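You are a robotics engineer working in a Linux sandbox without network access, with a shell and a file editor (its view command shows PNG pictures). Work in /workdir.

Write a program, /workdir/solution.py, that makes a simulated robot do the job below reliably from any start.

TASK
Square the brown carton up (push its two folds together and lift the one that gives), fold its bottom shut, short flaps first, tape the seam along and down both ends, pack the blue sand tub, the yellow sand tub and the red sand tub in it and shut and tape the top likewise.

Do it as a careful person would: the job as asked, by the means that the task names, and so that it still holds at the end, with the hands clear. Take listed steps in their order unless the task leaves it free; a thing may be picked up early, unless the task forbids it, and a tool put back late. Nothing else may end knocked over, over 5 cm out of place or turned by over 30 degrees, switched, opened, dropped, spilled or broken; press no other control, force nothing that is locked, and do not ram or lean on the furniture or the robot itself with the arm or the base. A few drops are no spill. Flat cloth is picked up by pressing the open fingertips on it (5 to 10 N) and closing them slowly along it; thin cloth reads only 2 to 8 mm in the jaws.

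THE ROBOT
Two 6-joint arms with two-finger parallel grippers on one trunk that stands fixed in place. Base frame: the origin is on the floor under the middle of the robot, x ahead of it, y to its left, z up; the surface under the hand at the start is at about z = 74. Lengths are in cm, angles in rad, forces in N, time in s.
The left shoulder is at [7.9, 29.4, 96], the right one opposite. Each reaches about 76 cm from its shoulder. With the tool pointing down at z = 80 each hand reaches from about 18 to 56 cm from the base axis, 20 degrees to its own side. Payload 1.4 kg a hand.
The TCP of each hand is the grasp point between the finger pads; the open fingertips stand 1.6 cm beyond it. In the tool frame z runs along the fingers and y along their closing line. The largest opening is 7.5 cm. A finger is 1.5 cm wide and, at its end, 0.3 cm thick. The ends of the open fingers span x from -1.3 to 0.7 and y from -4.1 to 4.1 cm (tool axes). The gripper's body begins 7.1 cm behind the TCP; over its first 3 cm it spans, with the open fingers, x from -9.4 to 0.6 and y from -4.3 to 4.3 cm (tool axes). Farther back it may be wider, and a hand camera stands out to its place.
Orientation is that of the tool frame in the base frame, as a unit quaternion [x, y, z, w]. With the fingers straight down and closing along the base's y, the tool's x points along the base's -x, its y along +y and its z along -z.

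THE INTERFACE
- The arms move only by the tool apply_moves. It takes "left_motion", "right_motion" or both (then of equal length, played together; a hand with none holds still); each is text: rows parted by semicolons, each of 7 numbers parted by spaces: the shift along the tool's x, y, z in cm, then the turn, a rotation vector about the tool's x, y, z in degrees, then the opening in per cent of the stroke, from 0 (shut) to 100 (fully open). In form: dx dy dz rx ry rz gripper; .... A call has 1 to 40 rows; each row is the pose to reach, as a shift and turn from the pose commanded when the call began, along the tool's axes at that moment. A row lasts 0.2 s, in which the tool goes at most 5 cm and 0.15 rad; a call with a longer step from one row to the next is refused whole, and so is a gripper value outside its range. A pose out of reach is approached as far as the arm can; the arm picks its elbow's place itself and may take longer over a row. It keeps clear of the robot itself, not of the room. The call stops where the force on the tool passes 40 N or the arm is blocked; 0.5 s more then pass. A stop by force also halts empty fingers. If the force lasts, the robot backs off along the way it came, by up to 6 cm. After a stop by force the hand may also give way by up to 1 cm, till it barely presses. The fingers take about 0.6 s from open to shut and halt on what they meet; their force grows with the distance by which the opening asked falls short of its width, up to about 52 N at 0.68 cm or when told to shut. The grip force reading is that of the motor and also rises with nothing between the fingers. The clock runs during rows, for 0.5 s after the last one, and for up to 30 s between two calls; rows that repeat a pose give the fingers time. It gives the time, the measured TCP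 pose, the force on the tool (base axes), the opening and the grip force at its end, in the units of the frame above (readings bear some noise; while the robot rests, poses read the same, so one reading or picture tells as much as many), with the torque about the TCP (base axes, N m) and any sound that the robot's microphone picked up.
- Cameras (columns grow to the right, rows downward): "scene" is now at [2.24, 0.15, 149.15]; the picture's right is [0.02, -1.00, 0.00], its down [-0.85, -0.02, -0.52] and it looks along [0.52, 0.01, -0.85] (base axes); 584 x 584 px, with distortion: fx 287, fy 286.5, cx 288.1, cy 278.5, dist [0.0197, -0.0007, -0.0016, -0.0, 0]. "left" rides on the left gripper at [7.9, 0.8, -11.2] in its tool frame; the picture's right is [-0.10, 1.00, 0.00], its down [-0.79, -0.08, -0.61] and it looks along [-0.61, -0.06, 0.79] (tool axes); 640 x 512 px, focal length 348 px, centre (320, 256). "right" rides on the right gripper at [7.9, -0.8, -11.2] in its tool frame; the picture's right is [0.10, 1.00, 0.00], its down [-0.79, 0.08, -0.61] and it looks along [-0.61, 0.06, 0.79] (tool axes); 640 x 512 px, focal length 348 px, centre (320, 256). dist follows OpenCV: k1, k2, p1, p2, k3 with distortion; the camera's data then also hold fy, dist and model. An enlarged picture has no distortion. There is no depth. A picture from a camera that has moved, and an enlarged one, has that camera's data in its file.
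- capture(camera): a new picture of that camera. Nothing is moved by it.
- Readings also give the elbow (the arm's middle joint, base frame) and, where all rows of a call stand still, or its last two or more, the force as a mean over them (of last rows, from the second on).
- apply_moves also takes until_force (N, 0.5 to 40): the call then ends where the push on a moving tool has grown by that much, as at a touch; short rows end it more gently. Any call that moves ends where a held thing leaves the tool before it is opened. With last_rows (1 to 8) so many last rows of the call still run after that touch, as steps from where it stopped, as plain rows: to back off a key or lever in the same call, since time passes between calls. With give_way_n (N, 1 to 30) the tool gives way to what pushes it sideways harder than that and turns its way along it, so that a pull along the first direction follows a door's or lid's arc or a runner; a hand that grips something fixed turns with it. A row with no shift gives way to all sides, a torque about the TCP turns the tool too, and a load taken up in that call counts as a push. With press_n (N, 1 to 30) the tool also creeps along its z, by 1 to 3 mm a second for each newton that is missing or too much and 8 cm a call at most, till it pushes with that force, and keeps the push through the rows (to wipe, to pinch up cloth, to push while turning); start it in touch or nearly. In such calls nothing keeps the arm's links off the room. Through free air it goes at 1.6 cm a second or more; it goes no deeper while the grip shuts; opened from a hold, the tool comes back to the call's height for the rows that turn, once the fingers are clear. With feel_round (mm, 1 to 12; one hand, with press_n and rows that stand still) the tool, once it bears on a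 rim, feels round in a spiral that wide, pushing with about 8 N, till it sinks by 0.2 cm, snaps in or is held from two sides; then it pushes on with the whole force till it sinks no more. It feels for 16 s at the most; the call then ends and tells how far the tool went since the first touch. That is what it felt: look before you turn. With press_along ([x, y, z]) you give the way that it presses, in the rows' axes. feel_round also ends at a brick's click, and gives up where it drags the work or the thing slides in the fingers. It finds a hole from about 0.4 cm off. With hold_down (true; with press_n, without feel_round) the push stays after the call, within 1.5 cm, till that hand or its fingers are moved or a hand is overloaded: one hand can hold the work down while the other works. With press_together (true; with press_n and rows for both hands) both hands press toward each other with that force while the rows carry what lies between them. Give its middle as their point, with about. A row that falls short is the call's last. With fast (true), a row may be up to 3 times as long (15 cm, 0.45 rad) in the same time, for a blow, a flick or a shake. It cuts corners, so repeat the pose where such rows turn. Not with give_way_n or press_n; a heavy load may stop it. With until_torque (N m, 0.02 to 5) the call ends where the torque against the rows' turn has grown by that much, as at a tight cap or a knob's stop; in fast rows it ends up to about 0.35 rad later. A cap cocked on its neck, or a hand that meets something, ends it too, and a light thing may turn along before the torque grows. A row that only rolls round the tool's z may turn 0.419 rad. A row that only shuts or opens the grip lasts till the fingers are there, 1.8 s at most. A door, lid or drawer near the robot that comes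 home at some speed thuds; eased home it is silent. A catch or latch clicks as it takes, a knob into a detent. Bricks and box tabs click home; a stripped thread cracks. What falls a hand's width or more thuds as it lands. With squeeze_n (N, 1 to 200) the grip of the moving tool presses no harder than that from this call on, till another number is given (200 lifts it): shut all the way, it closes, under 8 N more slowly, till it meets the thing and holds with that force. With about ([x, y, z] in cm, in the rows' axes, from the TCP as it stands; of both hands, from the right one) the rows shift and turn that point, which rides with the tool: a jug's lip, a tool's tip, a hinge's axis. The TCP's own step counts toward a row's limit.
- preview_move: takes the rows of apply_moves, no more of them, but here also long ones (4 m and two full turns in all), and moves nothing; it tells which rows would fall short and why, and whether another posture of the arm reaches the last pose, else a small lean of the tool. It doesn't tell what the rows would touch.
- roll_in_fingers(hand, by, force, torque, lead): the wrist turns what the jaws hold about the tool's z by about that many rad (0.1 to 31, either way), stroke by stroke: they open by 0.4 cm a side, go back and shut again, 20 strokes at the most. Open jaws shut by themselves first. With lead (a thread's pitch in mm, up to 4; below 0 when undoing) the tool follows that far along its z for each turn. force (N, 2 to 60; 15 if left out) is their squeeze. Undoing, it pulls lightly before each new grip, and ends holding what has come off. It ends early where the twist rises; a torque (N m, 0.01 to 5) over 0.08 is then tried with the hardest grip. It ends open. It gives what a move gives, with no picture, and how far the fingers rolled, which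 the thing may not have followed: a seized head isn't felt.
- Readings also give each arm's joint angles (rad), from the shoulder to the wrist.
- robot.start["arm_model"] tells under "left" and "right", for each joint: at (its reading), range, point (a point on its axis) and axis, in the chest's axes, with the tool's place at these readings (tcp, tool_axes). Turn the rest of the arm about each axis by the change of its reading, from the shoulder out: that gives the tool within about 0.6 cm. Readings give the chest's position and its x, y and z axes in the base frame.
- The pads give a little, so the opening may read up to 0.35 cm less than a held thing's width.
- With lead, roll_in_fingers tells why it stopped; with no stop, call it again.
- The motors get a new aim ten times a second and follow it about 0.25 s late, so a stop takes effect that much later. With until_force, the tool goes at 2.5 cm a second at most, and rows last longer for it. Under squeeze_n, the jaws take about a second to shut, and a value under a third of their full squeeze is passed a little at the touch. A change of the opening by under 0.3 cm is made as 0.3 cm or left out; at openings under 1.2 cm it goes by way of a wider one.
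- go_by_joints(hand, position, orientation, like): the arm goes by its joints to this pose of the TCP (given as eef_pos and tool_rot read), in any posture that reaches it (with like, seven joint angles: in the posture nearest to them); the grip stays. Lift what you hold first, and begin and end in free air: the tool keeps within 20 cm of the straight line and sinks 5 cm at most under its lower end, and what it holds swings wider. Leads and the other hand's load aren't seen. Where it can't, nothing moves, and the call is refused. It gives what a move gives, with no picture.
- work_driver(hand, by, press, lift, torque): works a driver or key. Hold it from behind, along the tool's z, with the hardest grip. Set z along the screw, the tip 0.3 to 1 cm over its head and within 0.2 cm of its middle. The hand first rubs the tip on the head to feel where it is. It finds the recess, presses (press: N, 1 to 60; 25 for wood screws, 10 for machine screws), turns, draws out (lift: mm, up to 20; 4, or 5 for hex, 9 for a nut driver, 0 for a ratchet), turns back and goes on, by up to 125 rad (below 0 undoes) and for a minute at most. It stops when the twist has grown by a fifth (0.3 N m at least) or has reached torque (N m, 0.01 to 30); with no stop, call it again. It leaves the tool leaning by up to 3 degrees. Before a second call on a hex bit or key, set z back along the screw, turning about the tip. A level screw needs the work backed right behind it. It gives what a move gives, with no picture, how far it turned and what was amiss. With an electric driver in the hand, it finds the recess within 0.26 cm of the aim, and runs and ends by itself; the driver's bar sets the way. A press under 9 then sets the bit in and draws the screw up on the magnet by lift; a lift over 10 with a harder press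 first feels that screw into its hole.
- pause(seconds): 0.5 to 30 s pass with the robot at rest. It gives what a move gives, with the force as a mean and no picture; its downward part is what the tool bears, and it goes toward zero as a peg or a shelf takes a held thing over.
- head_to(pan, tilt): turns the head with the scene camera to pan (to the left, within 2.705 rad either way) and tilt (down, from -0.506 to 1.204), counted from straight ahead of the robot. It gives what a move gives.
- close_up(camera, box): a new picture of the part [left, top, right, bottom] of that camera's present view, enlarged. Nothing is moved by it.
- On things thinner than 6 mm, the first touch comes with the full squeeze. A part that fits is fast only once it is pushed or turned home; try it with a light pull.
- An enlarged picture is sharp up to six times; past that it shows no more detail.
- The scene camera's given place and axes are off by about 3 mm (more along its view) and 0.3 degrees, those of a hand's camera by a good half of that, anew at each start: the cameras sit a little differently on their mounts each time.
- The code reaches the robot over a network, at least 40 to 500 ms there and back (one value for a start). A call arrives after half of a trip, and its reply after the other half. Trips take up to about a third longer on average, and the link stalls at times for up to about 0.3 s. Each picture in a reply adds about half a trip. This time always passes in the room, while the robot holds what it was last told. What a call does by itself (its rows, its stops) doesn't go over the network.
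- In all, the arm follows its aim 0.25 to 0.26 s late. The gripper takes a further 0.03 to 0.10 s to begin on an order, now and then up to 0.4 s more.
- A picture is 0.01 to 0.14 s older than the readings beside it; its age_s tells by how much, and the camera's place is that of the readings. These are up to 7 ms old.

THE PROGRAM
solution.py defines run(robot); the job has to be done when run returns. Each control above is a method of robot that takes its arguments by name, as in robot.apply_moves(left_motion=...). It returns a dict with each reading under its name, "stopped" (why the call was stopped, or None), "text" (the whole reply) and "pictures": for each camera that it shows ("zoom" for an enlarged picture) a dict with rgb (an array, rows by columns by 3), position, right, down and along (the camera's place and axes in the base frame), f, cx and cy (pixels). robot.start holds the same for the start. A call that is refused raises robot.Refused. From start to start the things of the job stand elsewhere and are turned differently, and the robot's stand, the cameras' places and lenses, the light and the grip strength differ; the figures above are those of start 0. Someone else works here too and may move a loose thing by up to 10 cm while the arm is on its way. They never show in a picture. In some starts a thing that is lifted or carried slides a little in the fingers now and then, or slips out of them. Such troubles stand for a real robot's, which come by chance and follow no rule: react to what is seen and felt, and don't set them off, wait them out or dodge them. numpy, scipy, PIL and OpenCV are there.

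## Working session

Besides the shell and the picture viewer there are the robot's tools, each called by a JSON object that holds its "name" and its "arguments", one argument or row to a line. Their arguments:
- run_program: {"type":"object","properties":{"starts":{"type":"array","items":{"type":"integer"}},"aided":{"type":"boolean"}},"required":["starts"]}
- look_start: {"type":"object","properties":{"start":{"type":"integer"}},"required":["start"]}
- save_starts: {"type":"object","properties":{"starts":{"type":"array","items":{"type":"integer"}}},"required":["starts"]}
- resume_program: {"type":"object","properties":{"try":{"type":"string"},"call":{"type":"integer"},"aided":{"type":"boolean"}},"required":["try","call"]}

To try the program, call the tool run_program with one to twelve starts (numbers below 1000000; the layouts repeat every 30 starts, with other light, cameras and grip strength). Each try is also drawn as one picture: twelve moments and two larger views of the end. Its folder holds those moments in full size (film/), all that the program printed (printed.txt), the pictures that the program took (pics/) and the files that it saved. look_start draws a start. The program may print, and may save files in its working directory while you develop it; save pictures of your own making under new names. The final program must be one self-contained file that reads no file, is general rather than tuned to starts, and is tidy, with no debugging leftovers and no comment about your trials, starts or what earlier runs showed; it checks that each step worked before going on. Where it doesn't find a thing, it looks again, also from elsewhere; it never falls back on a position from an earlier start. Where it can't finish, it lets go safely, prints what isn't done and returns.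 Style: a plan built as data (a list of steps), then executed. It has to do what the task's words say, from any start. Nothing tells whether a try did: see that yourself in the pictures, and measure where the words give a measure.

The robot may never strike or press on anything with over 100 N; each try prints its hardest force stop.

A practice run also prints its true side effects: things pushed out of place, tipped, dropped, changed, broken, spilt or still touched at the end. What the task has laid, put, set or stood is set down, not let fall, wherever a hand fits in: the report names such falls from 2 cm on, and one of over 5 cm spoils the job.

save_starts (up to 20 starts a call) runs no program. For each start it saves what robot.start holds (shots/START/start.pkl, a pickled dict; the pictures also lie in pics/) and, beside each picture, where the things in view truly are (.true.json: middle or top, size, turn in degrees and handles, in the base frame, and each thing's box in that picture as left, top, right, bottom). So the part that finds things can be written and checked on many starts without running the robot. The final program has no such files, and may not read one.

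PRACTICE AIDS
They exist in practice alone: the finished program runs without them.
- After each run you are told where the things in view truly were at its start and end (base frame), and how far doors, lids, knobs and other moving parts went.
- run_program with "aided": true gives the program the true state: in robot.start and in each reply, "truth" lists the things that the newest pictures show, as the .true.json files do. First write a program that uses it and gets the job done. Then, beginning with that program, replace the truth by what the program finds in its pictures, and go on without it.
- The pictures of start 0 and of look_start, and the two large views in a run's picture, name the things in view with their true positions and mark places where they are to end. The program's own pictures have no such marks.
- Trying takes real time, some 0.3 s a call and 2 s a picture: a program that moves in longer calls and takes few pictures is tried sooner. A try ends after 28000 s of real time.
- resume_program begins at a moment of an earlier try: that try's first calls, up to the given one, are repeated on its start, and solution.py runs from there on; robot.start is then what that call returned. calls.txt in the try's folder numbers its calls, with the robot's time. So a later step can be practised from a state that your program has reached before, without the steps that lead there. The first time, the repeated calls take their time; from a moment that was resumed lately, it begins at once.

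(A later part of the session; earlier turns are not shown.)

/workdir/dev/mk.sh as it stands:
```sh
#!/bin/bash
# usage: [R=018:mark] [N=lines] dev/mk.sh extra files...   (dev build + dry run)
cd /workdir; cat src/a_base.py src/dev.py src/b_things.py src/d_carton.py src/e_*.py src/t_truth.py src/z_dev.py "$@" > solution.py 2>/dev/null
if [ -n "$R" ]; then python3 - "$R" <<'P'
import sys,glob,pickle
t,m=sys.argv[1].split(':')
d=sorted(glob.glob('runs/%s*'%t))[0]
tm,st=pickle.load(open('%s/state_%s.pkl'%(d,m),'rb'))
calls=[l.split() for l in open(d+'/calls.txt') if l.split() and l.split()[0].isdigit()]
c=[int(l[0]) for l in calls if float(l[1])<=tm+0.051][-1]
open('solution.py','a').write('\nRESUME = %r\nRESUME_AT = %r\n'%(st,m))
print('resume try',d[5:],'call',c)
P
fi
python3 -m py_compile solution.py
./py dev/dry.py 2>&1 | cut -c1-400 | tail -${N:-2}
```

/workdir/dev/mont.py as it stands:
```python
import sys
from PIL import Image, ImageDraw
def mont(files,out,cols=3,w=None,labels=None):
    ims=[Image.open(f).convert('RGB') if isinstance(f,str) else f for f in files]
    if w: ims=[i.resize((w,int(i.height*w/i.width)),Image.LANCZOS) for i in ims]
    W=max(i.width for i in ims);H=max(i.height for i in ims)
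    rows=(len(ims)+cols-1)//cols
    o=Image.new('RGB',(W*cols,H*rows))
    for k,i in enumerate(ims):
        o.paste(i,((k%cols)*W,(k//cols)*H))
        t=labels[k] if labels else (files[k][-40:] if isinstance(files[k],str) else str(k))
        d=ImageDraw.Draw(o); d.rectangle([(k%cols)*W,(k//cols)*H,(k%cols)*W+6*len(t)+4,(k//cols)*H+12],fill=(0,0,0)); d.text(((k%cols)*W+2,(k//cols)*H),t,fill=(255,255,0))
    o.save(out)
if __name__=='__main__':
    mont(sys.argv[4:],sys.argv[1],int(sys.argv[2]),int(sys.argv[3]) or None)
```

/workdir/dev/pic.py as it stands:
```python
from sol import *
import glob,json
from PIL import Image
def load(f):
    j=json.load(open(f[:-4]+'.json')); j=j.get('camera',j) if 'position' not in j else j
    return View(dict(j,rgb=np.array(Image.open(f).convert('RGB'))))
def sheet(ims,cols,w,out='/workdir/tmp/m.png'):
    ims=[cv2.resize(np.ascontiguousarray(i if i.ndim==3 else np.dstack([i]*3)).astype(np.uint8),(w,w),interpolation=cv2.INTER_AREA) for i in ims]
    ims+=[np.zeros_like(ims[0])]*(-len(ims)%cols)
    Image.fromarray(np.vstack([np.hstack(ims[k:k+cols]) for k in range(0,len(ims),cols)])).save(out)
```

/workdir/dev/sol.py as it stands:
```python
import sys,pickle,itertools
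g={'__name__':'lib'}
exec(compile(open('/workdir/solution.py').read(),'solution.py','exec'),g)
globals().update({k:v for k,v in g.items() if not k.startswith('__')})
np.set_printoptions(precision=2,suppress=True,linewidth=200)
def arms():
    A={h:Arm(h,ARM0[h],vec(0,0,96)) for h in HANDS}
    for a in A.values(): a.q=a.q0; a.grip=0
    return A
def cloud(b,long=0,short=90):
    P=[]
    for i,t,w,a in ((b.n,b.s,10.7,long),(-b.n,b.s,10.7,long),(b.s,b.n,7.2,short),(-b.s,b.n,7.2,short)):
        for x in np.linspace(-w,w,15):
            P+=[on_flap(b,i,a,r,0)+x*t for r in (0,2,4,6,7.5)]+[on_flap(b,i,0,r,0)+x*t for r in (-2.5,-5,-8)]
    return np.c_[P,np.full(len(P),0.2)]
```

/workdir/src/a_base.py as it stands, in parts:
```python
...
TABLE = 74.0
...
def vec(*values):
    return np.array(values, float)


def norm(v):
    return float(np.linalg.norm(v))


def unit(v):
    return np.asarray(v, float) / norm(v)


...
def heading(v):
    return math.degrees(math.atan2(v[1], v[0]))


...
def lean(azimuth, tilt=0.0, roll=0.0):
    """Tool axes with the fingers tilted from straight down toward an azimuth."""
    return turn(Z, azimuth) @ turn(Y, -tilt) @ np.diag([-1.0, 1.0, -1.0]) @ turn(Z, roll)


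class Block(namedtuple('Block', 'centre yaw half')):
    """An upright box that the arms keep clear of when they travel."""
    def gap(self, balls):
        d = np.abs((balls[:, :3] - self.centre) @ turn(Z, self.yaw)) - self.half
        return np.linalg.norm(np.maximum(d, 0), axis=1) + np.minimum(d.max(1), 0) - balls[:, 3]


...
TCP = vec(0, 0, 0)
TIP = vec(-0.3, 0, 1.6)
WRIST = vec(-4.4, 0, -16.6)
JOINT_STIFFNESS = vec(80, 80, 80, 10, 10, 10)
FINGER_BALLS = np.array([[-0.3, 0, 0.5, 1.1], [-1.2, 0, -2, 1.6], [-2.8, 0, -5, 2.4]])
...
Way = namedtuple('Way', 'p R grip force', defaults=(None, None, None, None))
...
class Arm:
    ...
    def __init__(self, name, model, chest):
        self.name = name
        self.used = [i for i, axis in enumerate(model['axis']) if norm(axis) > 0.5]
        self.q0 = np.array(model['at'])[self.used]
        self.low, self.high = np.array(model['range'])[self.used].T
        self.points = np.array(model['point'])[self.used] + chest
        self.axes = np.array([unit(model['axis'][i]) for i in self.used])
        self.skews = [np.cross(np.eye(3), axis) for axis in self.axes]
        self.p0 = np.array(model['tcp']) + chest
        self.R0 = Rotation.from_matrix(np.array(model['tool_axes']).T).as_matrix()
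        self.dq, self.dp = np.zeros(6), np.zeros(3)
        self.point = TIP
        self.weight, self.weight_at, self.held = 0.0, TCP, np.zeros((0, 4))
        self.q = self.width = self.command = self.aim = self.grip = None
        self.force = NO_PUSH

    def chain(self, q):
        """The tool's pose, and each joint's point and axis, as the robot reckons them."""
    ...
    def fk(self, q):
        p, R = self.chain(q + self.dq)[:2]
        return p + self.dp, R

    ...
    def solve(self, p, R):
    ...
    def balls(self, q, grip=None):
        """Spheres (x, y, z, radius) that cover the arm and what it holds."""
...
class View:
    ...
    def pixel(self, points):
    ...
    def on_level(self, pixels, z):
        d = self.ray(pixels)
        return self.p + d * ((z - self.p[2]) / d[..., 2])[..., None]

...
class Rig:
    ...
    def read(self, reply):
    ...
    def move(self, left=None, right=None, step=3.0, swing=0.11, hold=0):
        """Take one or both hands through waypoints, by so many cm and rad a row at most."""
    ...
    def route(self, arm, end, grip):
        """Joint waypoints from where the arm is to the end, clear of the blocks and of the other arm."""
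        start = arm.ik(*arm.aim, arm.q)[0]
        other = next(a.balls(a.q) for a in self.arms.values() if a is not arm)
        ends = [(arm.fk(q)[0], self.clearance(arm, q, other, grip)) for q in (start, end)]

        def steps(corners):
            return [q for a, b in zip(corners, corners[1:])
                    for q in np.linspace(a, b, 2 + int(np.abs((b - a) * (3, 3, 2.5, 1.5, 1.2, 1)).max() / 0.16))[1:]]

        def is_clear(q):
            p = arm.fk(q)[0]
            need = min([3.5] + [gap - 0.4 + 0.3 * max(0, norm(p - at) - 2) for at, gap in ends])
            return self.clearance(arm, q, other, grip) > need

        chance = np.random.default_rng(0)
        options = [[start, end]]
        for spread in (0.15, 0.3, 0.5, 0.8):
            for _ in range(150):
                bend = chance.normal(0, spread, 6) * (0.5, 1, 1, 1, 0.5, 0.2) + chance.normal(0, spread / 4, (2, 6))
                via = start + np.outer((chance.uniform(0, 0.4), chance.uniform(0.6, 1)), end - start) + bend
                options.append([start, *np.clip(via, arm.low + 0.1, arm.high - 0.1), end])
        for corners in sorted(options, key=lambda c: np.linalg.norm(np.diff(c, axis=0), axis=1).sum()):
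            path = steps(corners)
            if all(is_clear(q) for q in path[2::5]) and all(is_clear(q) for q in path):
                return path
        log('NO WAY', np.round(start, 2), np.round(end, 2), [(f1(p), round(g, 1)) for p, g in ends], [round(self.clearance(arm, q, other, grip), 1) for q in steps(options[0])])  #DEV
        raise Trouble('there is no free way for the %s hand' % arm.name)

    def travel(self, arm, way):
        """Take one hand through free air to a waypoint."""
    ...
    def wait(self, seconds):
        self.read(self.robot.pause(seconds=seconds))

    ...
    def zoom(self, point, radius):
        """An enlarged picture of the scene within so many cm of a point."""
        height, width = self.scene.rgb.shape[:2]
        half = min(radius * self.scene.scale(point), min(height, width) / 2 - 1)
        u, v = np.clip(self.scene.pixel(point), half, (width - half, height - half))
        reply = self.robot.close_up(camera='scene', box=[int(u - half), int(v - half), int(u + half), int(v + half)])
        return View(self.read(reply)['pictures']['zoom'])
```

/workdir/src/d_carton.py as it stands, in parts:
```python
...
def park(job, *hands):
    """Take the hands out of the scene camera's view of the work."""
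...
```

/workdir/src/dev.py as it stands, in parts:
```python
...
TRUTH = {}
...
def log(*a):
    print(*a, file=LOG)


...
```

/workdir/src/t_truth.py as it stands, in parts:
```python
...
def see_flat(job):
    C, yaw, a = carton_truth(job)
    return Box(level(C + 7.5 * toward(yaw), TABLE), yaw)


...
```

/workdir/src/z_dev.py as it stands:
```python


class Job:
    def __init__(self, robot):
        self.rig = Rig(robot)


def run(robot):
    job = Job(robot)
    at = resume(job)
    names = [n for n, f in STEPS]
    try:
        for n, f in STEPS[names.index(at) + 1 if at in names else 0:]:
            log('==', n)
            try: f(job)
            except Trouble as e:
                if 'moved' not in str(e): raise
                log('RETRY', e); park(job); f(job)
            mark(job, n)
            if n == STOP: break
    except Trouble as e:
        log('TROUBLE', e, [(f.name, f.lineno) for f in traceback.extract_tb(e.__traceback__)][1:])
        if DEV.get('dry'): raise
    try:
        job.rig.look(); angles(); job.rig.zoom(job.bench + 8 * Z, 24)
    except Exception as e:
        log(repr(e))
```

```bash
cd /workdir && ls runs | tail -5 && ls runs/063*/pics | head -80 && cat dev/dry.py dev/corners.sh && cat dev/align.py | head -80
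```

```text
059_start28
060_start28
061_start28
062_start28
063_start28
175_scene.json
175_scene.png
177_zoom.json
177_zoom.png
189_zoom.json
189_zoom.png
197_zoom.json
197_zoom.png
207_zoom.json
207_zoom.png
223_scene.json
223_scene.png
224_zoom.json
224_zoom.png
229_zoom.json
229_zoom.png
231_zoom.json
231_zoom.png
236_scene.json
236_scene.png
237_zoom.json
237_zoom.png
242_zoom.json
242_zoom.png
251_zoom.json
251_zoom.png
255_scene.json
255_scene.png
256_zoom.json
256_zoom.png
265_scene.json
265_scene.png
266_zoom.json
266_zoom.png
277_scene.json
277_scene.png
278_zoom.json
278_zoom.png
279_scene.json
279_scene.png
281_scene.json
281_scene.png
290_scene.json
290_scene.png
292_scene.json
292_scene.png
299_zoom.json
299_zoom.png
303_scene.json
303_scene.png
304_zoom.json
304_zoom.png
305_scene.json
305_scene.png
307_scene.json
307_scene.png
314_zoom.json
314_zoom.png
318_scene.json
318_scene.png
319_zoom.json
319_zoom.png
320_scene.json
320_scene.png
322_scene.json
322_scene.png
331_scene.json
331_scene.png
333_scene.json
333_scene.png
340_zoom.json
340_zoom.png
344_scene.json
344_scene.png
345_zoom.json
345_zoom.png
367_scene.json
367_scene.png
368_zoom.json
368_zoom.png
import sys,os,pickle,time,traceback
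import numpy as np
from scipy.spatial.transform import Rotation as Rot
os.makedirs('/tmp/dry',exist_ok=True); os.chdir('/tmp/dry')
g={'__name__':'lib'}; exec(compile(open('/workdir/solution.py').read(),'solution.py','exec'),g)
HANDS=g['HANDS']; vec=g['vec']; Z=g['Z']; Box=g['Box']
class Fake:
    class Refused(Exception): pass
    def __init__(s):
        s.start=pickle.load(open('/workdir/shots/28/start.pkl','rb'))
        s.now=dict(s.start); s.now['stopped']=None; s.now['text']=''
        s.kin={h:g['Arm'](h,s.start['arm_model'][h],vec(0,0,96)) for h in HANDS}
        s.q={h:s.kin[h].q0.copy() for h in HANDS}
        s.cmd={h:s.kin[h].chain(s.q[h])[:2] for h in HANDS}
        s.gap=99; s.rows={h:[] for h in HANDS}; s.true={}
    def put(s,h,p,R,q):
        s.q[h]=q; s.cmd[h]=(p,R); s.now[h+'_eef_pos']=p; s.now[h+'_tool_rot']=Rot.from_matrix(R).as_quat(); s.now[h+'_joint angles']=np.insert(q,2,0)
    def apply_moves(s,**k):
        rows={h:[np.array(r.split(),float) for r in k[h+'_motion'].split(';')] for h in HANDS if h+'_motion' in k}
        base=dict(s.cmd); n=len(next(iter(rows.values()))); arms=g['DEV']['rig'].arms; worst=99
        for i in range(n):
            for h in rows:
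                r=rows[h][i]; p0,R0=base[h]; prev=s.cmd[h]
                p=p0+R0@r[:3]; R=R0@Rot.from_rotvec(np.radians(r[3:6])).as_matrix()
                assert np.linalg.norm(p-prev[0])<=5.001 and np.linalg.norm(g['rotvec'](prev[1].T@R))<=.1501,'step'
                s.put(h,p,R,s.kin[h].ik(p,R,s.q[h])[0]); s.now[h+'_width']=round(max(r[6]*.075,g['DEV'].get('width',{}).get(h,0)),2)
            if s.rows:
                for h in rows: s.true[h]=s.rows[h].pop(0)
            a,b=[arms[h].balls(s.true.get(h,s.q[h])) for h in HANDS]
            Dm=np.linalg.norm(a[:,None,:3]-b[None,:,:3],axis=2)-a[:,None,3]-b[None,:,3]
            if Dm.min()<worst: worst=Dm.min(); pair=tuple(int(t) for t in np.unravel_index(Dm.argmin(),Dm.shape))
        for h in rows:
            p,R=s.kin[h].chain(s.true[h])[:2]; s.now[h+'_eef_pos']=p; s.now[h+'_tool_rot']=Rot.from_matrix(R).as_quat(); s.now[h+'_joint angles']=np.insert(s.true[h],2,0)
        if worst<3: print('   arms gap %.1f'%worst,'%d/%d'%pair)
        s.gap=min(s.gap,worst)
        s.now['time']+=n*.2+.5
        return dict(s.now,text='')
    def pause(s,seconds): s.now['time']+=seconds; return dict(s.now)
    def capture(s,camera): return dict(s.now,pictures={camera:s.start['pictures'][camera]})
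    def close_up(s,camera,box): return dict(s.now,pictures={'zoom':s.start['pictures'][camera]})
    def head_to(s,**k): return dict(s.now)
r=Fake()
dr=g['dev_row']
g['dev_row']=lambda a,q,m:(dr(a,q,m),r.rows[a.name].append(q))
if 'RESUME' in g:
    st=pickle.loads(g['RESUME'])
    for h in HANDS:
        a=st['arms'][h]; r.put(h,*a['command'],r.kin[h].ik(*a['command'],a['q'])[0])
    r.start=dict(r.now,pictures=r.start['pictures'])
def see_box(job):
    b=job.rig.blocks['carton']
    if os.environ.get('BOX') and not g['DEV'].get('boxed'):
        g['DEV']['boxed']=1; v=[float(x) for x in os.environ['BOX'].split(',')]; return Box(vec(*v[:3]),v[3])
    if abs(b.half[2]-15.8)<.01: return Box(g['level'](b.centre,81.85),b.yaw)
    if abs(b.half[2]-.25*0-(17.95/2))<.01: g['DEV']['up']=1
    return Box(g['level'](b.centre,79.4 if g['DEV'].get('up') or getattr(job,'up',0) else 86.65),b.yaw)
LAY=pickle.load(open('/workdir/dev/layouts.pkl','rb'))[int(os.environ.get('L',28))]
D=vec(*LAY['d'],0)
g.update(see_room=lambda job:(35+D[0],g['Block'](vec(*LAY['tray'][:2],74),LAY['tray'][2],vec(9.5,9.5,1.2))),see_flat=lambda job:job.flat,see_box=see_box,
  see_gun=lambda job:getattr(job,'gun',None) or g['Gun'](vec(59.7,-53.6,76.9)+D,0),angles=lambda:0,mark=lambda j,n:print('   margin %.2f'%g['DEV']['margin'],g['DEV']['margin_q'] if g['DEV']['margin']<.12 else '') or g['DEV'].update(margin=9),
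  see_tub=lambda job,c:job.rig.blocks[c].centre+2.1*Z if c in job.rig.blocks else g['level'](LAY['tubs'][c],78.6))
if 'Seam' in g:
    real=g['Seam'].roller
    def roller(m):
        a,u=real(m); F=m.arm.force; fs=F@m.s; E=2*g['END']
        if fs>2: return (-1.2,u) if u<.4 else (1.0,1.2)
        if F[2]<-2: return (a,1.2) if a<E+.4 else (E+1.2,-1.5)
        if fs<-2: return E+1.2,u
        return a,u
    g['Seam'].roller=roller
g['DEV']['dry']=True
t=time.time()
try: g['run'](r); print('DRY OK arms gap %.1f'%r.gap,'time',round(r.now['time']),'cpu %.1f'%(time.time()-t))
except Exception as e: print('DRY FAIL',repr(e),[(f.name,f.lineno) for f in traceback.extract_tb(e.__traceback__)][1:])
#!/bin/bash
# dry-run solution.py (built without R) on the corner layouts
cd /workdir; printf '%s\n' ${@:-28 14 23 17 8 25 27 0} | xargs -P2 -I{} bash -c 'echo "L={}: $(L={} ./py dev/dry.py 2>&1 | grep -v "^t[0-9]\|^TROUBLE" | awk -f dev/corners.awk | tr "\n" " " | cut -c1-700)"'
from lib import *


def card(rgb):
    f = cv2.GaussianBlur(rgb.astype(np.float32), (0, 0), 0.6)
    r, g, b = f[..., 0], f[..., 1], f[..., 2]
    d = r - b
    like = (d > 0.25 * r) & (d < 0.65 * r) & (abs(g - b - 0.5 * d) < 0.14 * d) & (r > 90)
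    level = np.median(d[like]) if like.sum() > 200 else 80
    return np.clip((d / level - 0.45) / 0.3, 0, 1).astype(np.float32)


def gripper_mask():
    m = np.ones((512, 640), np.uint8)
    cv2.fillPoly(m, [np.array([(10, 512), (10, 360), (205, 180), (250, 180), (245, 350), (385, 350), (385, 190), (435, 190), (620, 360), (620, 512)])], 0)
    return m


def soft(a, m, s):
    return cv2.GaussianBlur(a * m, (0, 0), s) / (cv2.GaussianBlur(m, (0, 0), s) + 1e-4)


def residual(cam, F, M, P, T, valid, eu, ew, res, s):
    d = P - cam.p
    uv = cam.px(P).astype(np.float32)
    I = cv2.remap(F, uv[..., 0], uv[..., 1], cv2.INTER_LINEAR)
    m = (cv2.remap(M, uv[..., 0], uv[..., 1], cv2.INTER_NEAREST) * valid * (d @ cam.R[2] > 3)).astype(np.float32)
    use = cv2.erode(m, np.ones((3, 3))) > 0
    a, b = soft(I, m, s), soft(T, m, s)
    gw, gu = np.gradient((a + b) / 2, res, axis=(0, 1))
    use &= np.hypot(gw, gu) > 0.02 / (s * res)
    g = gu[use, None] * eu + gw[use, None] * ew
    g = g - Z * ((g * d[use]).sum(1) / d[use][:, 2])[:, None]
    e = (a - b)[use]
    k = 1 / np.sqrt(1 + (e / (0.15 if s < 2 else 0.4)) ** 2)
    J = np.c_[g, np.cross(d[use], g) / 30] * k[:, None]
    return J.T @ J, J.T @ (e * k), float(np.sqrt((e ** 2).mean())) if len(e) else 1, np.dstack([I * m, T * m, T * m])


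def locate_camera(cam, P, T, valid, eu, ew, res, sched=((10, 5), (5, 4), (2.5, 4), (1.2, 6))):
    F, M = card(cam.rgb), gripper_mask()
    for s, its in sched:
        for _ in range(its):
            H, g, e, im = residual(cam, F, M, P, T, valid, eu, ew, res, s)
            if np.trace(H) <= 0:
                return None
            x = np.linalg.solve(H + np.eye(6) * np.trace(H) * (2e-3 if s > 4 else 1e-5), g)
            cam.p = cam.p + x[:3]
            cam.R = cam.R @ Rot.from_rotvec(x[3:] / 30).as_matrix().T
    return e, H, im
```

```bash
cd /workdir && cat > tmp/post.py <<'E'
from sol import *
A=arms(); cam=vec(2.24,.15,149.15)
def seen(arm,q):
    p,R=arm.fk(q); b=arm.balls(q,100)[6:]
    out=[]
    for y in (-3.9,3.9):
      for z in (1.6,-1.5):
        t=p+R@vec(-.3,y,z); d=unit(cam-t)
        a=np.clip((b[:,:3]-t)@d,0,None); out.append((np.linalg.norm(b[:,:3]-t-a[:,None]*d,axis=1)-b[:,3]).min())
    v=R.T@unit(p-cam)
    return min(out),v
for h,arm in A.items():
    print(h)
    for x,y in ([(44,-2),(46,-12),(50,-20),(38,10)] if h=='left' else [(42,-35),(48,-25),(44,-12),(54,-42)]):
      for z in (86,):
        bear=heading(vec(x,y,z)-arm.points[0]); ok=[]
        for off in (-60,-30,0,30,60):
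          for tilt in (10,35,60):
            for roll in (-70,0,70):
                R=lean(bear+off,tilt,roll); q,m=arm.solve(vec(x,y,z),R)
                if m>.15:
                    s,v=seen(arm,q)
                    if s>0.5: ok.append('%d/%d/%d:%.1f,%.1f'%(off,tilt,roll,abs(v[0]),abs(v[1])))
        print((x,y,z),round(bear),' '.join(ok))
E
./py tmp/post.py
```

```text
left
(44, -2, 86) -40 -60/35/-70:0.3,0.7 -60/60/-70:0.3,0.9 -60/60/0:0.8,0.5 -30/35/-70:0.4,0.5 -30/60/-70:0.3,0.8 30/10/0:0.4,0.1
(46, -12, 86) -46 -60/60/0:0.7,0.6 -30/35/-70:0.4,0.4 -30/60/-70:0.3,0.7
(50, -20, 86) -49 -30/60/-70:0.3,0.6
(38, 10, 86) -32 -60/10/-70:0.4,0.4 -60/35/-70:0.2,0.7 -60/60/-70:0.2,0.9 -60/60/0:0.8,0.5 -30/35/-70:0.3,0.5 -30/60/-70:0.2,0.8 0/10/-70:0.4,0.0
right
(42, -35, 86) -8 -60/35/-70:0.3,0.1 -30/10/0:0.5,0.0 -30/10/70:0.2,0.5 0/60/70:0.2,0.5 30/10/70:0.6,0.1 30/35/70:0.5,0.4 30/60/70:0.4,0.7 60/35/70:0.4,0.7 60/60/0:0.7,0.6 60/60/70:0.4,0.9
(48, -25, 86) 7 -60/35/-70:0.3,0.1 -30/10/70:0.2,0.4 0/60/70:0.2,0.5 30/35/70:0.5,0.4 30/60/70:0.4,0.7 60/10/70:0.5,0.4 60/35/70:0.4,0.7 60/60/0:0.7,0.6 60/60/70:0.4,0.9
(44, -12, 86) 25 0/10/0:0.3,0.4 30/35/70:0.4,0.5 30/60/70:0.3,0.8 60/10/70:0.4,0.4 60/35/70:0.3,0.7 60/60/0:0.8,0.6 60/60/70:0.3,0.9
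(54, -42, 86) -14 -60/10/0:0.5,0.4 -30/10/-70:0.3,0.5 -30/10/0:0.6,0.1 0/10/70:0.5,0.4 0/35/70:0.3,0.0 30/10/0:0.3,0.6 30/10/70:0.7,0.1 30/60/70:0.4,0.6 60/35/70:0.6,0.6 60/60/0:0.6,0.7 60/60/70:0.5,0.8
```

```bash
cd /workdir && ./py dev/mont.py tmp/m.png 2 600 runs/063*/pics/177_zoom.png runs/063*/pics/229_zoom.png && ./py -c "
from pic import *
v=load(glob.glob('runs/063*/pics/177_zoom.png')[0]); print(v.rgb.shape,v.K)"
```

```text
(584, 584, 3) [[1193.     0.   209.4]
 [   0.  1193.   511.5]
 [   0.     0.     1. ]]
```

View /workdir/tmp/m.png

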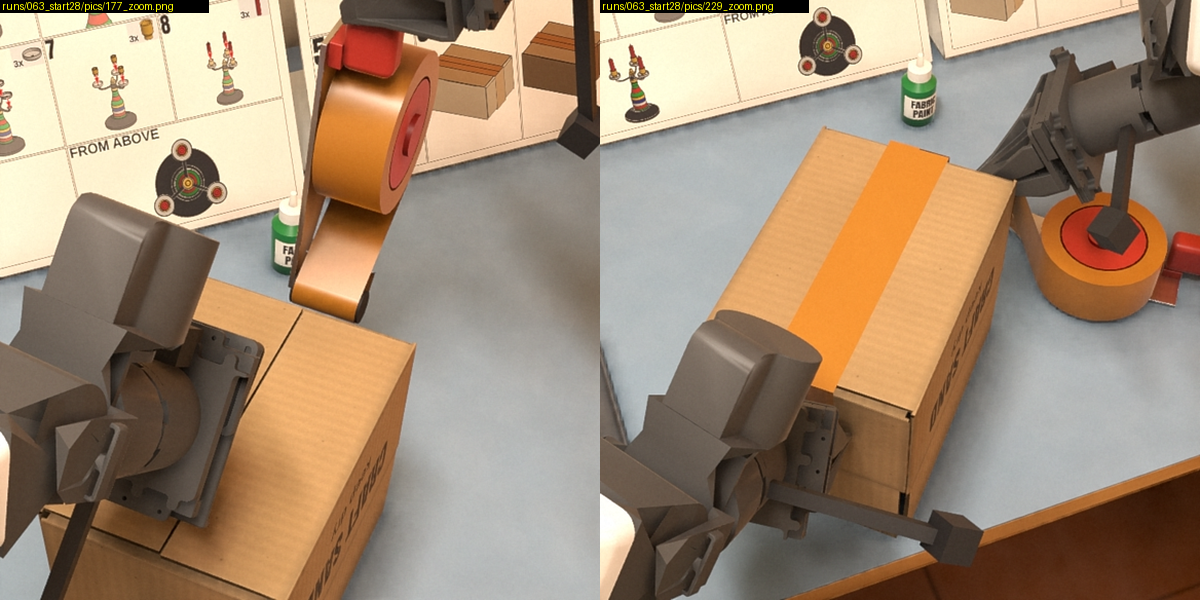

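```bash
cd /workdir && cat > tmp/cal.py <<'E'
CAL28 = dict(left=[0]*9, right=[0]*9)
def clear_view(arm, q, cam):
    p, R = arm.fk(q); b = arm.balls(q, 100)[6:]
    out = []
    for t in [p + R @ vec(-.3, y, z) for y in (-3.9, 3.9) for z in (1.6, -1)]:
        d = unit(cam - t); a = np.clip((b[:, :3] - t) @ d, 0, None)
        out.append((np.linalg.norm(b[:, :3] - t - a[:, None] * d, axis=1) - b[:, 3]).min())
    return min(out)
def collect(job):
    rig = job.rig; data = []
    rig.blocks['carton'] = Block(vec(50, -15, 74), 0, vec(20, 30, 1))
    flat = see_flat(job)
    rng = np.random.default_rng(1)
    for h, arm in rig.arms.items():
        arm.point = TCP
        cand = []
        while len(cand) < 150:
            p = vec(rng.uniform(job.edge + 1, 56), rng.uniform(-24, 4) if h == 'left' else rng.uniform(-50, -5), rng.uniform(82, 97))
            R = lean(heading(p - arm.points[0]) + rng.uniform(-80, 80), rng.uniform(0, 75), rng.uniform(-100, 100))
            q, m = arm.solve(p, R)
            far = rig.scene.on_level(rig.scene.pixel(p), TABLE)
            if m > .2 and far[0] < job.edge + 36 and clear_view(arm, q, rig.scene.p) > -0.5 and min(b.gap(arm.balls(q, 100)).min() for b in rig.blocks.values()) > 4:
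                cand.append((q, p, R))
        pick = [cand[0]]
        while len(pick) < 22:
            pick.append(max(cand, key=lambda c: min(norm(c[0] - k[0]) for k in pick)))
        while pick:
            k = int(np.argmin([norm(c[0] - arm.q) for c in pick])); q, p, R = pick.pop(k)
            try: rig.travel(arm, Way(p, R, 100))
            except Trouble as e: log('skip', e); continue
            rig.wait(0.5)
            p, R = arm.fk(arm.q)
            v = rig.zoom(p + R @ vec(2, 0, -5), 15)
            data.append(dict(hand=h, q=arm.q.copy(), view=v.__dict__, width=arm.width))
        arm.point = TIP
        for dx, dy, off, tilt in ((-4, 4, 0, 10), (0, -4, 0, 40), (-3, 0, -35 if h == 'left' else 35, 30)):
            p = flat.centre + vec(dx, dy, 0); R = lean(heading(p - arm.points[0]) + off, tilt)
            try: rig.travel(arm, Way(p + 5 * Z, R, 0))
            except Trouble as e: log('skip', e); continue
            rig.move(**{h: Way(p - 1.5 * Z)}, step=1, hold=2)
            data.append(dict(hand=h, q=arm.q.copy(), touch=1, width=arm.width))
            rig.move(**{h: Way(p + 5 * Z)})
        park(job, h)
    pickle.dump((data, rig.scene.__dict__, TRUTH), open('cal.pkl', 'wb'))
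STEPS = [('survey', survey), ('cal', collect)]
STOP = None
E
dev/mk.sh tmp/cal.py
```

```text
TROUBLE the left hand cannot reach its place [('collect', 1311), ('park', 559), ('travel', 392), ('move', 295), ('commands', 324)]
DRY FAIL Trouble('the left hand cannot reach its place') [('run', 1256), ('collect', 1311), ('park', 559), ('travel', 392), ('move', 295), ('commands', 324)]
```

```bash
cd /workdir && N=8 dev/mk.sh tmp/cal.py
```

```text
skip the left hand cannot reach its place
UNREACHABLE travel left [ 52.  -22.6  79. ] [0.85 1.57 0.03 0.83 1.57 0.  ] -0.127
skip the left hand cannot reach its place
UNREACHABLE travel left [ 49.  -18.6  79. ] [ 0.79  1.34  0.43  0.94  1.26 -0.59] -0.157
skip the left hand cannot reach its place
UNREACHABLE left [ 35.7 -22.7  82.9] [0.75 2.06 0.03 1.54 0.4  0.96] -0.812
TROUBLE the left hand cannot reach its place [('collect', 1311), ('park', 559), ('travel', 392), ('move', 295), ('commands', 324)]
DRY FAIL Trouble('the left hand cannot reach its place') [('run', 1256), ('collect', 1311), ('park', 559), ('travel', 392), ('move', 295), ('commands', 324)]
```

```bash
cd /workdir && sed -i 's/np.clip(via, arm.low + 0.1, arm.high - 0.1)/np.clip(via, arm.low + 0.25, arm.high - 0.25)/' src/a_base.py && python3 - <<'E'
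s=open('tmp/cal.py').read()
s=s.replace("((-4, 4, 0, 10), (0, -4, 0, 40), (-3, 0, -35 if h == 'left' else 35, 30))","((-3, 0, 0, 20), (2, -2, 0, 45), (-3, 0, -35 if h == 'left' else 35, 35))").replace("p = flat.centre + vec(dx, dy, 0);","p = flat.centre + vec(dx, dy, 0) + (7 if h == 'left' else -14) * flat.s;")
open('tmp/cal.py','w').write(s)
E
N=8 dev/mk.sh tmp/cal.py | cut -c1-150
```

```text
skip the left hand cannot reach its place
UNREACHABLE left [ 35.5 -22.7  82.7] [0.76 2.06 0.03 1.54 0.4  0.95] -0.808
skip the left hand cannot reach its place
UNREACHABLE left [ 35.5 -22.7  82.8] [0.76 2.06 0.03 1.54 0.4  0.95] -0.809
skip the left hand cannot reach its place
UNREACHABLE left [ 35.7 -22.7  82.9] [0.75 2.06 0.03 1.54 0.4  0.96] -0.812
TROUBLE the left hand cannot reach its place [('collect', 1311), ('park', 559), ('travel', 392), ('move', 295), ('commands', 324)]
DRY FAIL Trouble('the left hand cannot reach its place') [('run', 1256), ('collect', 1311), ('park', 559), ('travel', 392), ('move', 295), ('commands'
```

```bash
cd /workdir && N=400 dev/mk.sh tmp/cal.py | cut -c1-150 | grep -n -B6 -m1 UNREACH
```

```text
4-SPOTS (52.0 -18.6 74.0) (46.0 -20.5 74.0) (48.0 -20.5 74.0)
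5-   margin 0.26 
6-== cal
7-t14 l (41.1 3.5 93.7) e(0.0 0.0 -0.0) w7.5 
8-t18 l (41.1 -14.3 86.1) e(0.0 0.0 -0.0) w7.5 
9-t20 l (46.4 -20.4 89.9) e(0.0 0.0 -0.0) w7.5 
10:UNREACHABLE left [ 48.7 -17.1  89.5] [0.75 1.41 0.03 1.09 1.46 1.  ] -0.037
```

```bash
cd /workdir && cat > tmp/s.py <<'E'
from sol import *
a=arms()['left']
def det(q):
    p,R,pts,ax=a.chain(q); return np.linalg.det(np.vstack([np.cross(ax,p-pts).T/20,ax.T]))
for q4 in (-1,0,1,1.5):
  for q5 in (0.4,1.57,2.7):
    print(q4,q5,np.array([det(vec(.5,1.3,q3,q4,q5,0)) for q3 in np.arange(0.03,1,.1)]))
print([round(det(vec(.5,1.3,1.2,.5,q5,0)),2) for q5 in np.arange(0.03,3.1,.2)])
E
./py tmp/s.py
```

```text
-1 0.4 [-0.35 -0.19 -0.02  0.16  0.35  0.54  0.72  0.89  1.05  1.19]
-1 1.57 [-0.91 -0.49 -0.05  0.42  0.9   1.38  1.85  2.29  2.69  3.04]
-1 2.7 [-0.39 -0.21 -0.02  0.18  0.39  0.59  0.79  0.98  1.15  1.3 ]
0 0.4 [-0.39 -0.21 -0.02  0.17  0.37  0.55  0.73  0.9   1.04  1.16]
0 1.57 [-0.99 -0.53 -0.05  0.45  0.94  1.42  1.88  2.3   2.67  2.98]
0 2.7 [-0.42 -0.23 -0.02  0.19  0.4   0.61  0.8   0.98  1.14  1.28]
1 0.4 [-0.37 -0.2  -0.02  0.16  0.34  0.51  0.67  0.81  0.93  1.03]
1 1.57 [-0.96 -0.51 -0.05  0.42  0.87  1.31  1.71  2.07  2.38  2.64]
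1 2.7 [-0.41 -0.22 -0.02  0.18  0.37  0.56  0.73  0.89  1.02  1.13]
1.5 0.4 [-0.35 -0.19 -0.02  0.15  0.32  0.48  0.62  0.75  0.86  0.96]
1.5 1.57 [-0.9  -0.48 -0.04  0.39  0.82  1.22  1.59  1.93  2.22  2.46]
1.5 2.7 [-0.39 -0.2  -0.02  0.17  0.35  0.52  0.68  0.82  0.95  1.05]
[np.float64(0.1), np.float64(0.75), np.float64(1.36), np.float64(1.93), np.float64(2.41), np.float64(2.8), np.float64(3.08), np.float64(3.24), np.float64(3.26), np.float64(3.16), np.float64(2.93), np.float64(2.58), np.float64(2.14), np.float64(1.6), np.float64(1.0), np.float64(0.36)]
```

```bash
cd /workdir && python3 - <<'E'
s=open('src/a_base.py').read()
s=s.replace("        self.points = np.array(model['point'])","        self.low[2] = STRAIGHT_ELBOW\n        self.points = np.array(model['point'])")
s=s.replace("JOINT_STIFFNESS = ","STRAIGHT_ELBOW = 0.3\nJOINT_STIFFNESS = ")
s=s.replace("arm.low + 0.25, arm.high - 0.25","arm.low + 0.2, arm.high - 0.2")
open('src/a_base.py','w').write(s)
E
N=400 dev/mk.sh tmp/cal.py | cut -c1-150 | grep -v "^t[0-9]"
```

```text
== survey
SPOTS (52.0 -18.6 74.0) (46.0 -20.5 74.0) (48.0 -20.5 74.0)
   margin 0.26 
== cal
UNREACHABLE travel left [ 49.  -11.6  79. ] [0.77 1.64 0.3  1.54 1.57 0.  ] -0.682
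skip the left hand cannot reach its place
   margin 0.22 
DRY OK arms gap 14.9 time 211 cpu 38.2
```

{"name": "run_program", "arguments": {
  "starts": [28,5,3],
  "aided": true
}}

```text
start 28: the program ran to its end; ended at 157 s after 82 calls; force stops 1, the hardest at 40 N; side effects: none; picture: runs/064_start28/film.png
truly, at the start (base frame, cm): brown carton middle [51.5, -16.0, 74.2], turned -90.0 degrees; blue sand tub middle [49.5, 13.7, 76.5], turned -109.0 degrees; brown carton inside top [47.0, -16.0, 81.8], turned -90.0 degrees; yellow sand tub middle [52.3, 4.3, 76.5], turned -71.0 degrees; red sand tub middle [58.5, 12.0, 76.5], turned -102.0 degrees; brown carton left bottom flap middle [43.0, -12.5, 74.8], turned to 0.0 degrees (shut 90.0, open 0.0); brown carton front bottom flap middle [42.6, -16.0, 74.2], turned to 0.0 degrees (shut 90.0, open 0.0); brown carton back bottom flap middle [42.6, -31.0, 75.1], turned to 0.0 degrees (shut 90.0, open 0.0); brown carton left wall middle [51.5, -12.5, 74.8], turned to 2.0 degrees (shut 90.0, open 0.0); brown carton back wall middle [51.5, -31.0, 75.1], turned to 178.0 degrees (shut 90.0, open 0.0); brown carton left top flap middle [60.0, -12.5, 74.8], turned to 0.0 degrees (shut 90.0, open 0.0); brown carton front top flap middle [60.4, -16.0, 74.2], turned to 0.0 degrees (shut 90.0, open 0.0); folded yellow t-shirt middle [51.8, 35.8, 77.1], turned -89.0 degrees; folded yellow t-shirt middle [52.9, 35.1, 75.0], turned -91.0 degrees; brown carton back top flap middle [60.4, -31.0, 75.1], turned to 0.0 degrees (shut 90.0, open 0.0); order tray middle [53.5, 9.0, 74.6], turned -90.0 degrees
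truly, at the end (base frame, cm): brown carton middle [51.9, -16.7, 74.2], turned -91.0 degrees; blue sand tub middle [49.5, 13.7, 76.5], turned -109.0 degrees; brown carton inside top [47.5, -16.6, 81.8], turned -91.0 degrees; yellow sand tub middle [52.3, 4.3, 76.5], turned -71.0 degrees; red sand tub middle [58.5, 12.0, 76.5], turned -102.0 degrees; brown carton left bottom flap middle [43.5, -13.0, 74.8], turned to 0.0 degrees (shut 90.0, open 0.0); brown carton left wall middle [52.0, -13.2, 74.8], turned to 2.0 degrees (shut 90.0, open 0.0); brown carton front bottom flap middle [43.1, -16.5, 74.2], turned to 0.0 degrees (shut 90.0, open 0.0); order tray middle [53.5, 9.0, 74.6], turned -90.0 degrees; brown carton left top flap middle [60.5, -13.4, 74.8], turned to 0.0 degrees (shut 90.0, open 0.0); brown carton front top flap middle [60.8, -16.9, 74.2], turned to 0.0 degrees (shut 90.0, open 0.0); brown carton back bottom flap middle [42.8, -31.5, 75.1], turned to 0.0 degrees (shut 90.0, open 0.0); brown carton back wall middle [51.6, -31.7, 75.1], turned to 178.0 degrees (shut 90.0, open 0.0); brown carton right bottom flap middle [43.1, -35.0, 74.4], turned to -0.0 degrees (shut 90.0, open 0.0); brown carton back top flap middle [60.5, -31.9, 75.1], turned to 0.0 degrees (shut 90.0, open 0.0); folded yellow t-shirt middle [52.9, 35.1, 75.0], turned -91.0 degrees
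truly, parts that move: brown carton left bottom flap turns from 90 (shut) to 0 (open) degrees: 0 at the start, 0 to 0 on the way, 0 at the end; brown carton front bottom flap turns from 90 (shut) to 0 (open) degrees: 0 at the start, 0 to 0 on the way, 0 at the end; brown carton back bottom flap turns from 90 (shut) to 0 (open) degrees: 0 at the start, 0 to 0 on the way, 0 at the end; brown carton left wall turns from 90 (shut) to 0 (open) degrees: 2 at the start, 2 to 2 on the way, 2 at the end; brown carton back wall turns from 90 (shut) to 0 (open) degrees: 178 at the start, 178 to 178 on the way, 178 at the end; brown carton left top flap turns from 90 (shut) to 0 (open) degrees: 0 at the start, 0 to 0 on the way, 0 at the end; brown carton front top flap turns from 90 (shut) to 0 (open) degrees: 0 at the start, 0 to 0 on the way, 0 at the end; brown carton back top flap turns from 90 (shut) to 0 (open) degrees: 0 at the start, 0 to 0 on the way, 0 at the end

start 5: the program crashed; ended at 14 s after 9 calls; force stops 0; side effects: none; picture: runs/064_start5/film.png
truly, at the start (base frame, cm): brown carton middle [42.8, -6.4, 74.2], turned -90.0 degrees; blue sand tub middle [47.8, 23.9, 76.5], turned -122.0 degrees; brown carton inside top [38.3, -6.4, 81.8], turned -90.0 degrees; yellow sand tub middle [48.4, 14.1, 76.5], turned -85.0 degrees; red sand tub middle [56.2, 20.2, 76.5], turned -116.0 degrees; brown carton left bottom flap middle [34.3, -2.9, 74.8], turned to 0.0 degrees (shut 90.0, open 0.0); brown carton front bottom flap middle [33.9, -6.4, 74.2], turned to 0.0 degrees (shut 90.0, open 0.0); brown carton back bottom flap middle [34.0, -21.4, 75.1], turned to 0.0 degrees (shut 90.0, open 0.0); brown carton left wall middle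 [42.8, -2.9, 74.8], turned to 2.0 degrees (shut 90.0, open 0.0); brown carton back wall middle [42.9, -21.4, 75.1], turned to 178.0 degrees (shut 90.0, open 0.0); brown carton left top flap middle [51.3, -2.8, 74.8], turned to 0.0 degrees (shut 90.0, open 0.0); brown carton front top flap middle [51.7, -6.3, 74.2], turned to 0.0 degrees (shut 90.0, open 0.0); order tray middle [50.6, 18.4, 74.6], turned -104.0 degrees; brown carton back top flap middle [51.7, -21.3, 75.1], turned to 0.0 degrees (shut 90.0, open 0.0); folded yellow t-shirt middle [46.8, 45.8, 77.1], turned -89.0 degrees; folded yellow t-shirt middle [47.9, 45.1, 75.0], turned -91.0 degrees
truly, at the end (base frame, cm): brown carton middle [42.8, -6.4, 74.2], turned -90.0 degrees; blue sand tub middle [47.8, 23.9, 76.5], turned -122.0 degrees; brown carton inside top [38.3, -6.4, 81.8], turned -90.0 degrees; yellow sand tub middle [48.4, 14.1, 76.5], turned -85.0 degrees; red sand tub middle [56.2, 20.2, 76.5], turned -116.0 degrees; folded yellow t-shirt middle [46.8, 45.8, 77.1], turned -89.0 degrees; folded yellow t-shirt middle [47.9, 45.1, 75.0], turned -91.0 degrees; brown carton right bottom flap middle [34.4, -24.9, 74.4], turned to -0.0 degrees (shut 90.0, open 0.0); brown carton back bottom flap middle [34.0, -21.4, 75.1], turned to 0.0 degrees (shut 90.0, open 0.0); tea towel middle [47.7, -63.9, 76.1], its own corners [[36.5, -64.5, 74.1], [45.6, -68.7, 74.1], [60.5, -66.2, 74.1], [46.2, -66.6, 79.9]], 20% lying open; brown carton right wall middle [42.9, -24.9, 74.4], turned to 2.0 degrees (shut 90.0, open 0.0); brown carton back wall middle [42.9, -21.4, 75.1], turned to 178.0 degrees (shut 90.0, open 0.0); order tray middle [50.6, 18.4, 74.6], turned -104.0 degrees
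truly, parts that move: brown carton left bottom flap turns from 90 (shut) to 0 (open) degrees: 0 at the start, 0 to 0 on the way, 0 at the end; brown carton front bottom flap turns from 90 (shut) to 0 (open) degrees: 0 at the start, 0 to 0 on the way, 0 at the end; brown carton back bottom flap turns from 90 (shut) to 0 (open) degrees: 0 at the start, 0 to 0 on the way, 0 at the end; brown carton left wall turns from 90 (shut) to 0 (open) degrees: 2 at the start, 2 to 2 on the way, 2 at the end; brown carton back wall turns from 90 (shut) to 0 (open) degrees: 178 at the start, 178 to 178 on the way, 178 at the end; brown carton left top flap turns from 90 (shut) to 0 (open) degrees: 0 at the start, 0 to 0 on the way, 0 at the end; brown carton front top flap turns from 90 (shut) to 0 (open) degrees: 0 at the start, 0 to 0 on the way, 0 at the end; brown carton back top flap turns from 90 (shut) to 0 (open) degrees: 0 at the start, 0 to 0 on the way, 0 at the end
Traceback (most recent call last):
  File "solution.py", line 1258, in run
    try: f(job)
         ~^^^^^
  File "solution.py", line 1222, in survey
    job.gun_home = job.gun = see_gun(job)
                             ~~~~~~~^^^^^
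  File "solution.py", line 1187, in see_gun
    t = TRUTH['red tape gun']
        ~~~~~^^^^^^^^^^^^^^^^
KeyError: 'red tape gun'

start 3: the program crashed; ended at 15 s after 9 calls; force stops 0; side effects: none; picture: runs/064_start3/film.png
truly, at the start (base frame, cm): blue sand tub middle [47.4, 14.1, 76.5], turned -96.0 degrees; brown carton inside top [43.6, -16.5, 81.8], turned -98.0 degrees; yellow sand tub middle [52.2, 5.6, 76.5], turned -58.0 degrees; red sand tub middle [56.6, 14.4, 76.5], turned -89.0 degrees; brown carton left bottom flap middle [40.1, -12.4, 74.8], turned to 0.0 degrees (shut 90.0, open 0.0); brown carton front bottom flap middle [39.2, -15.9, 74.2], turned to 0.0 degrees (shut 90.0, open 0.0); folded yellow t-shirt middle [51.8, 35.8, 77.1], turned -89.0 degrees; brown carton back bottom flap middle [37.0, -30.7, 75.1], turned to 0.0 degrees (shut 90.0, open 0.0); brown carton left wall middle [48.5, -13.7, 74.8], turned to 2.0 degrees (shut 90.0, open 0.0); folded yellow t-shirt middle [52.9, 35.1, 75.0], turned -91.0 degrees; brown carton back wall middle [45.8, -32.0, 75.1], turned to 178.0 degrees (shut 90.0, open 0.0); brown carton left top flap middle [56.9, -14.9, 74.8], turned to 0.0 degrees (shut 90.0, open 0.0); brown carton front top flap middle [56.8, -18.5, 74.2], turned to 0.0 degrees (shut 90.0, open 0.0); brown carton back top flap middle [54.6, -33.3, 75.1], turned to 0.0 degrees (shut 90.0, open 0.0); order tray middle [52.3, 10.4, 74.6], turned -77.0 degrees
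truly, at the end (base frame, cm): blue sand tub middle [47.4, 14.1, 76.5], turned -96.0 degrees; brown carton inside top [43.6, -16.5, 81.8], turned -98.0 degrees; yellow sand tub middle [52.2, 5.6, 76.5], turned -58.0 degrees; red sand tub middle [56.6, 14.4, 76.5], turned -89.0 degrees; brown carton right bottom flap middle [36.9, -34.2, 74.4], turned to -0.0 degrees (shut 90.0, open 0.0); brown carton back bottom flap middle [37.0, -30.7, 75.1], turned to 0.0 degrees (shut 90.0, open 0.0); brown carton right wall middle [45.3, -35.5, 74.4], turned to 2.0 degrees (shut 90.0, open 0.0); folded yellow t-shirt middle [51.8, 35.8, 77.1], turned -89.0 degrees; brown carton back wall middle [45.8, -32.0, 75.1], turned to 178.0 degrees (shut 90.0, open 0.0); folded yellow t-shirt middle [52.9, 35.1, 75.0], turned -91.0 degrees
truly, parts that move: brown carton left bottom flap turns from 90 (shut) to 0 (open) degrees: 0 at the start, 0 to 0 on the way, 0 at the end; brown carton front bottom flap turns from 90 (shut) to 0 (open) degrees: 0 at the start, 0 to 0 on the way, 0 at the end; brown carton back bottom flap turns from 90 (shut) to 0 (open) degrees: 0 at the start, 0 to 0 on the way, 0 at the end; brown carton left wall turns from 90 (shut) to 0 (open) degrees: 2 at the start, 2 to 2 on the way, 2 at the end; brown carton back wall turns from 90 (shut) to 0 (open) degrees: 178 at the start, 178 to 178 on the way, 178 at the end; brown carton left top flap turns from 90 (shut) to 0 (open) degrees: 0 at the start, 0 to 0 on the way, 0 at the end; brown carton front top flap turns from 90 (shut) to 0 (open) degrees: 0 at the start, 0 to 0 on the way, 0 at the end; brown carton back top flap turns from 90 (shut) to 0 (open) degrees: 0 at the start, 0 to 0 on the way,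 0 at the end
Traceback (most recent call last):
  File "solution.py", line 1258, in run
    try: f(job)
         ~^^^^^
  File "solution.py", line 1222, in survey
    job.gun_home = job.gun = see_gun(job)
                             ~~~~~~~^^^^^
  File "solution.py", line 1187, in see_gun
    t = TRUTH['red tape gun']
        ~~~~~^^^^^^^^^^^^^^^^
KeyError: 'red tape gun'
```

```bash
cd /workdir && tail -22 runs/064_start28/log.txt | cut -c1-220; ls runs/064_start5/pics runs/064_start3/pics; ./py dev/mont.py tmp/m.png 3 500 $(ls runs/064_start5/pics/*scene.png | tail -1) $(ls runs/064_start3/pics/*scene.png | tail -1) $(ls runs/064_start28/pics/*scene.png | sed -n 7p)
```

```text
t70 l (39.4 -9.6 83.7) e(0.3 0.0 -0.3) w7.5 
t75 l (46.2 2.6 84.2) e(-0.2 -0.0 -0.3) w7.5 
t80 l (55.0 -10.4 82.8) e(-0.3 -0.1 -0.2) w7.5 
t85 l (52.0 -18.3 93.3) e(0.2 -0.0 -0.2) w7.5 
t90 l (51.6 0.8 92.5) e(-0.1 0.0 -0.1) w7.5 
t94 l (39.7 -0.8 89.9) e(-0.0 0.1 -0.4) w7.5 
t98 l (39.2 -5.6 96.7) e(0.1 -0.0 -0.4) w7.5 
t103 l (38.8 -3.3 95.9) e(-0.0 0.0 0.1) w7.5 
t108 l (40.0 -7.0 95.2) e(0.1 0.2 0.0) w7.5 
t112 l (37.4 -2.5 96.3) e(0.0 -0.2 -0.2) w7.5 
t116 l (39.1 1.1 85.6) e(-0.2 -0.1 0.2) w7.5 
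t121 l (45.6 1.8 85.8) e(-0.0 -0.1 0.1) w7.5 
t126 l (48.0 -20.5 87.7) e(-0.1 0.1 0.2) w7.5 
t131 l (42.1 -17.1 91.1) e(0.1 0.2 -0.5) w7.5 
t136 l (46.4 -22.1 84.6) e(0.3 0.1 0.4) w7.5 
t140 l (50.2 3.3 89.5) e(1.1 -0.0 0.1) w7.5 
t146 l (42.3 -18.4 89.1) e(-0.1 -0.2 -0.3) w7.5 
t151 l (48.5 -9.0 79.0) e(0.3 -0.4 0.5) w0.0 
t154 l (48.5 -9.0 72.5) e(-2.7 2.5 2.1) w0.0 
t156 l (48.5 -9.0 79.0) e(-0.9 1.0 -2.1) w0.0 stopped in row 3 (left hand): the force on the tool passed its limit at 40 N (the readings are from after the stop); the commanded pose is now the measured one stops so far: 
TROUBLE a move was stopped: stopped in row 3 (left hand): the force on the tool passed its limit at 40 N (the readings are from after the stop); the commanded pose is now the measured one [('collect', 1312), ('move', 297
   ANG Bbf=0 Btf=0 Bw=178 fbf=0 ftf=0 lbf=0 ltf=0 lw=2 rbf=-0 [51.9, -16.7, 74.2] -91.0 0
runs/064_start3/pics:
000_left.json
000_left.png
000_right.json
000_right.png
000_scene.json
000_scene.png
001_scene.json
001_scene.png
002_scene.json
002_scene.png
003_scene.json
003_scene.png
004_scene.json
004_scene.png
009_scene.json
009_scene.png
010_scene.json
010_scene.png

runs/064_start5/pics:
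000_left.json
000_left.png
000_right.json
000_right.png
000_scene.json
000_scene.png
001_scene.json
001_scene.png
002_scene.json
002_scene.png
003_scene.json
003_scene.png
004_scene.json
004_scene.png
009_scene.json
009_scene.png
010_scene.json
010_scene.png
```

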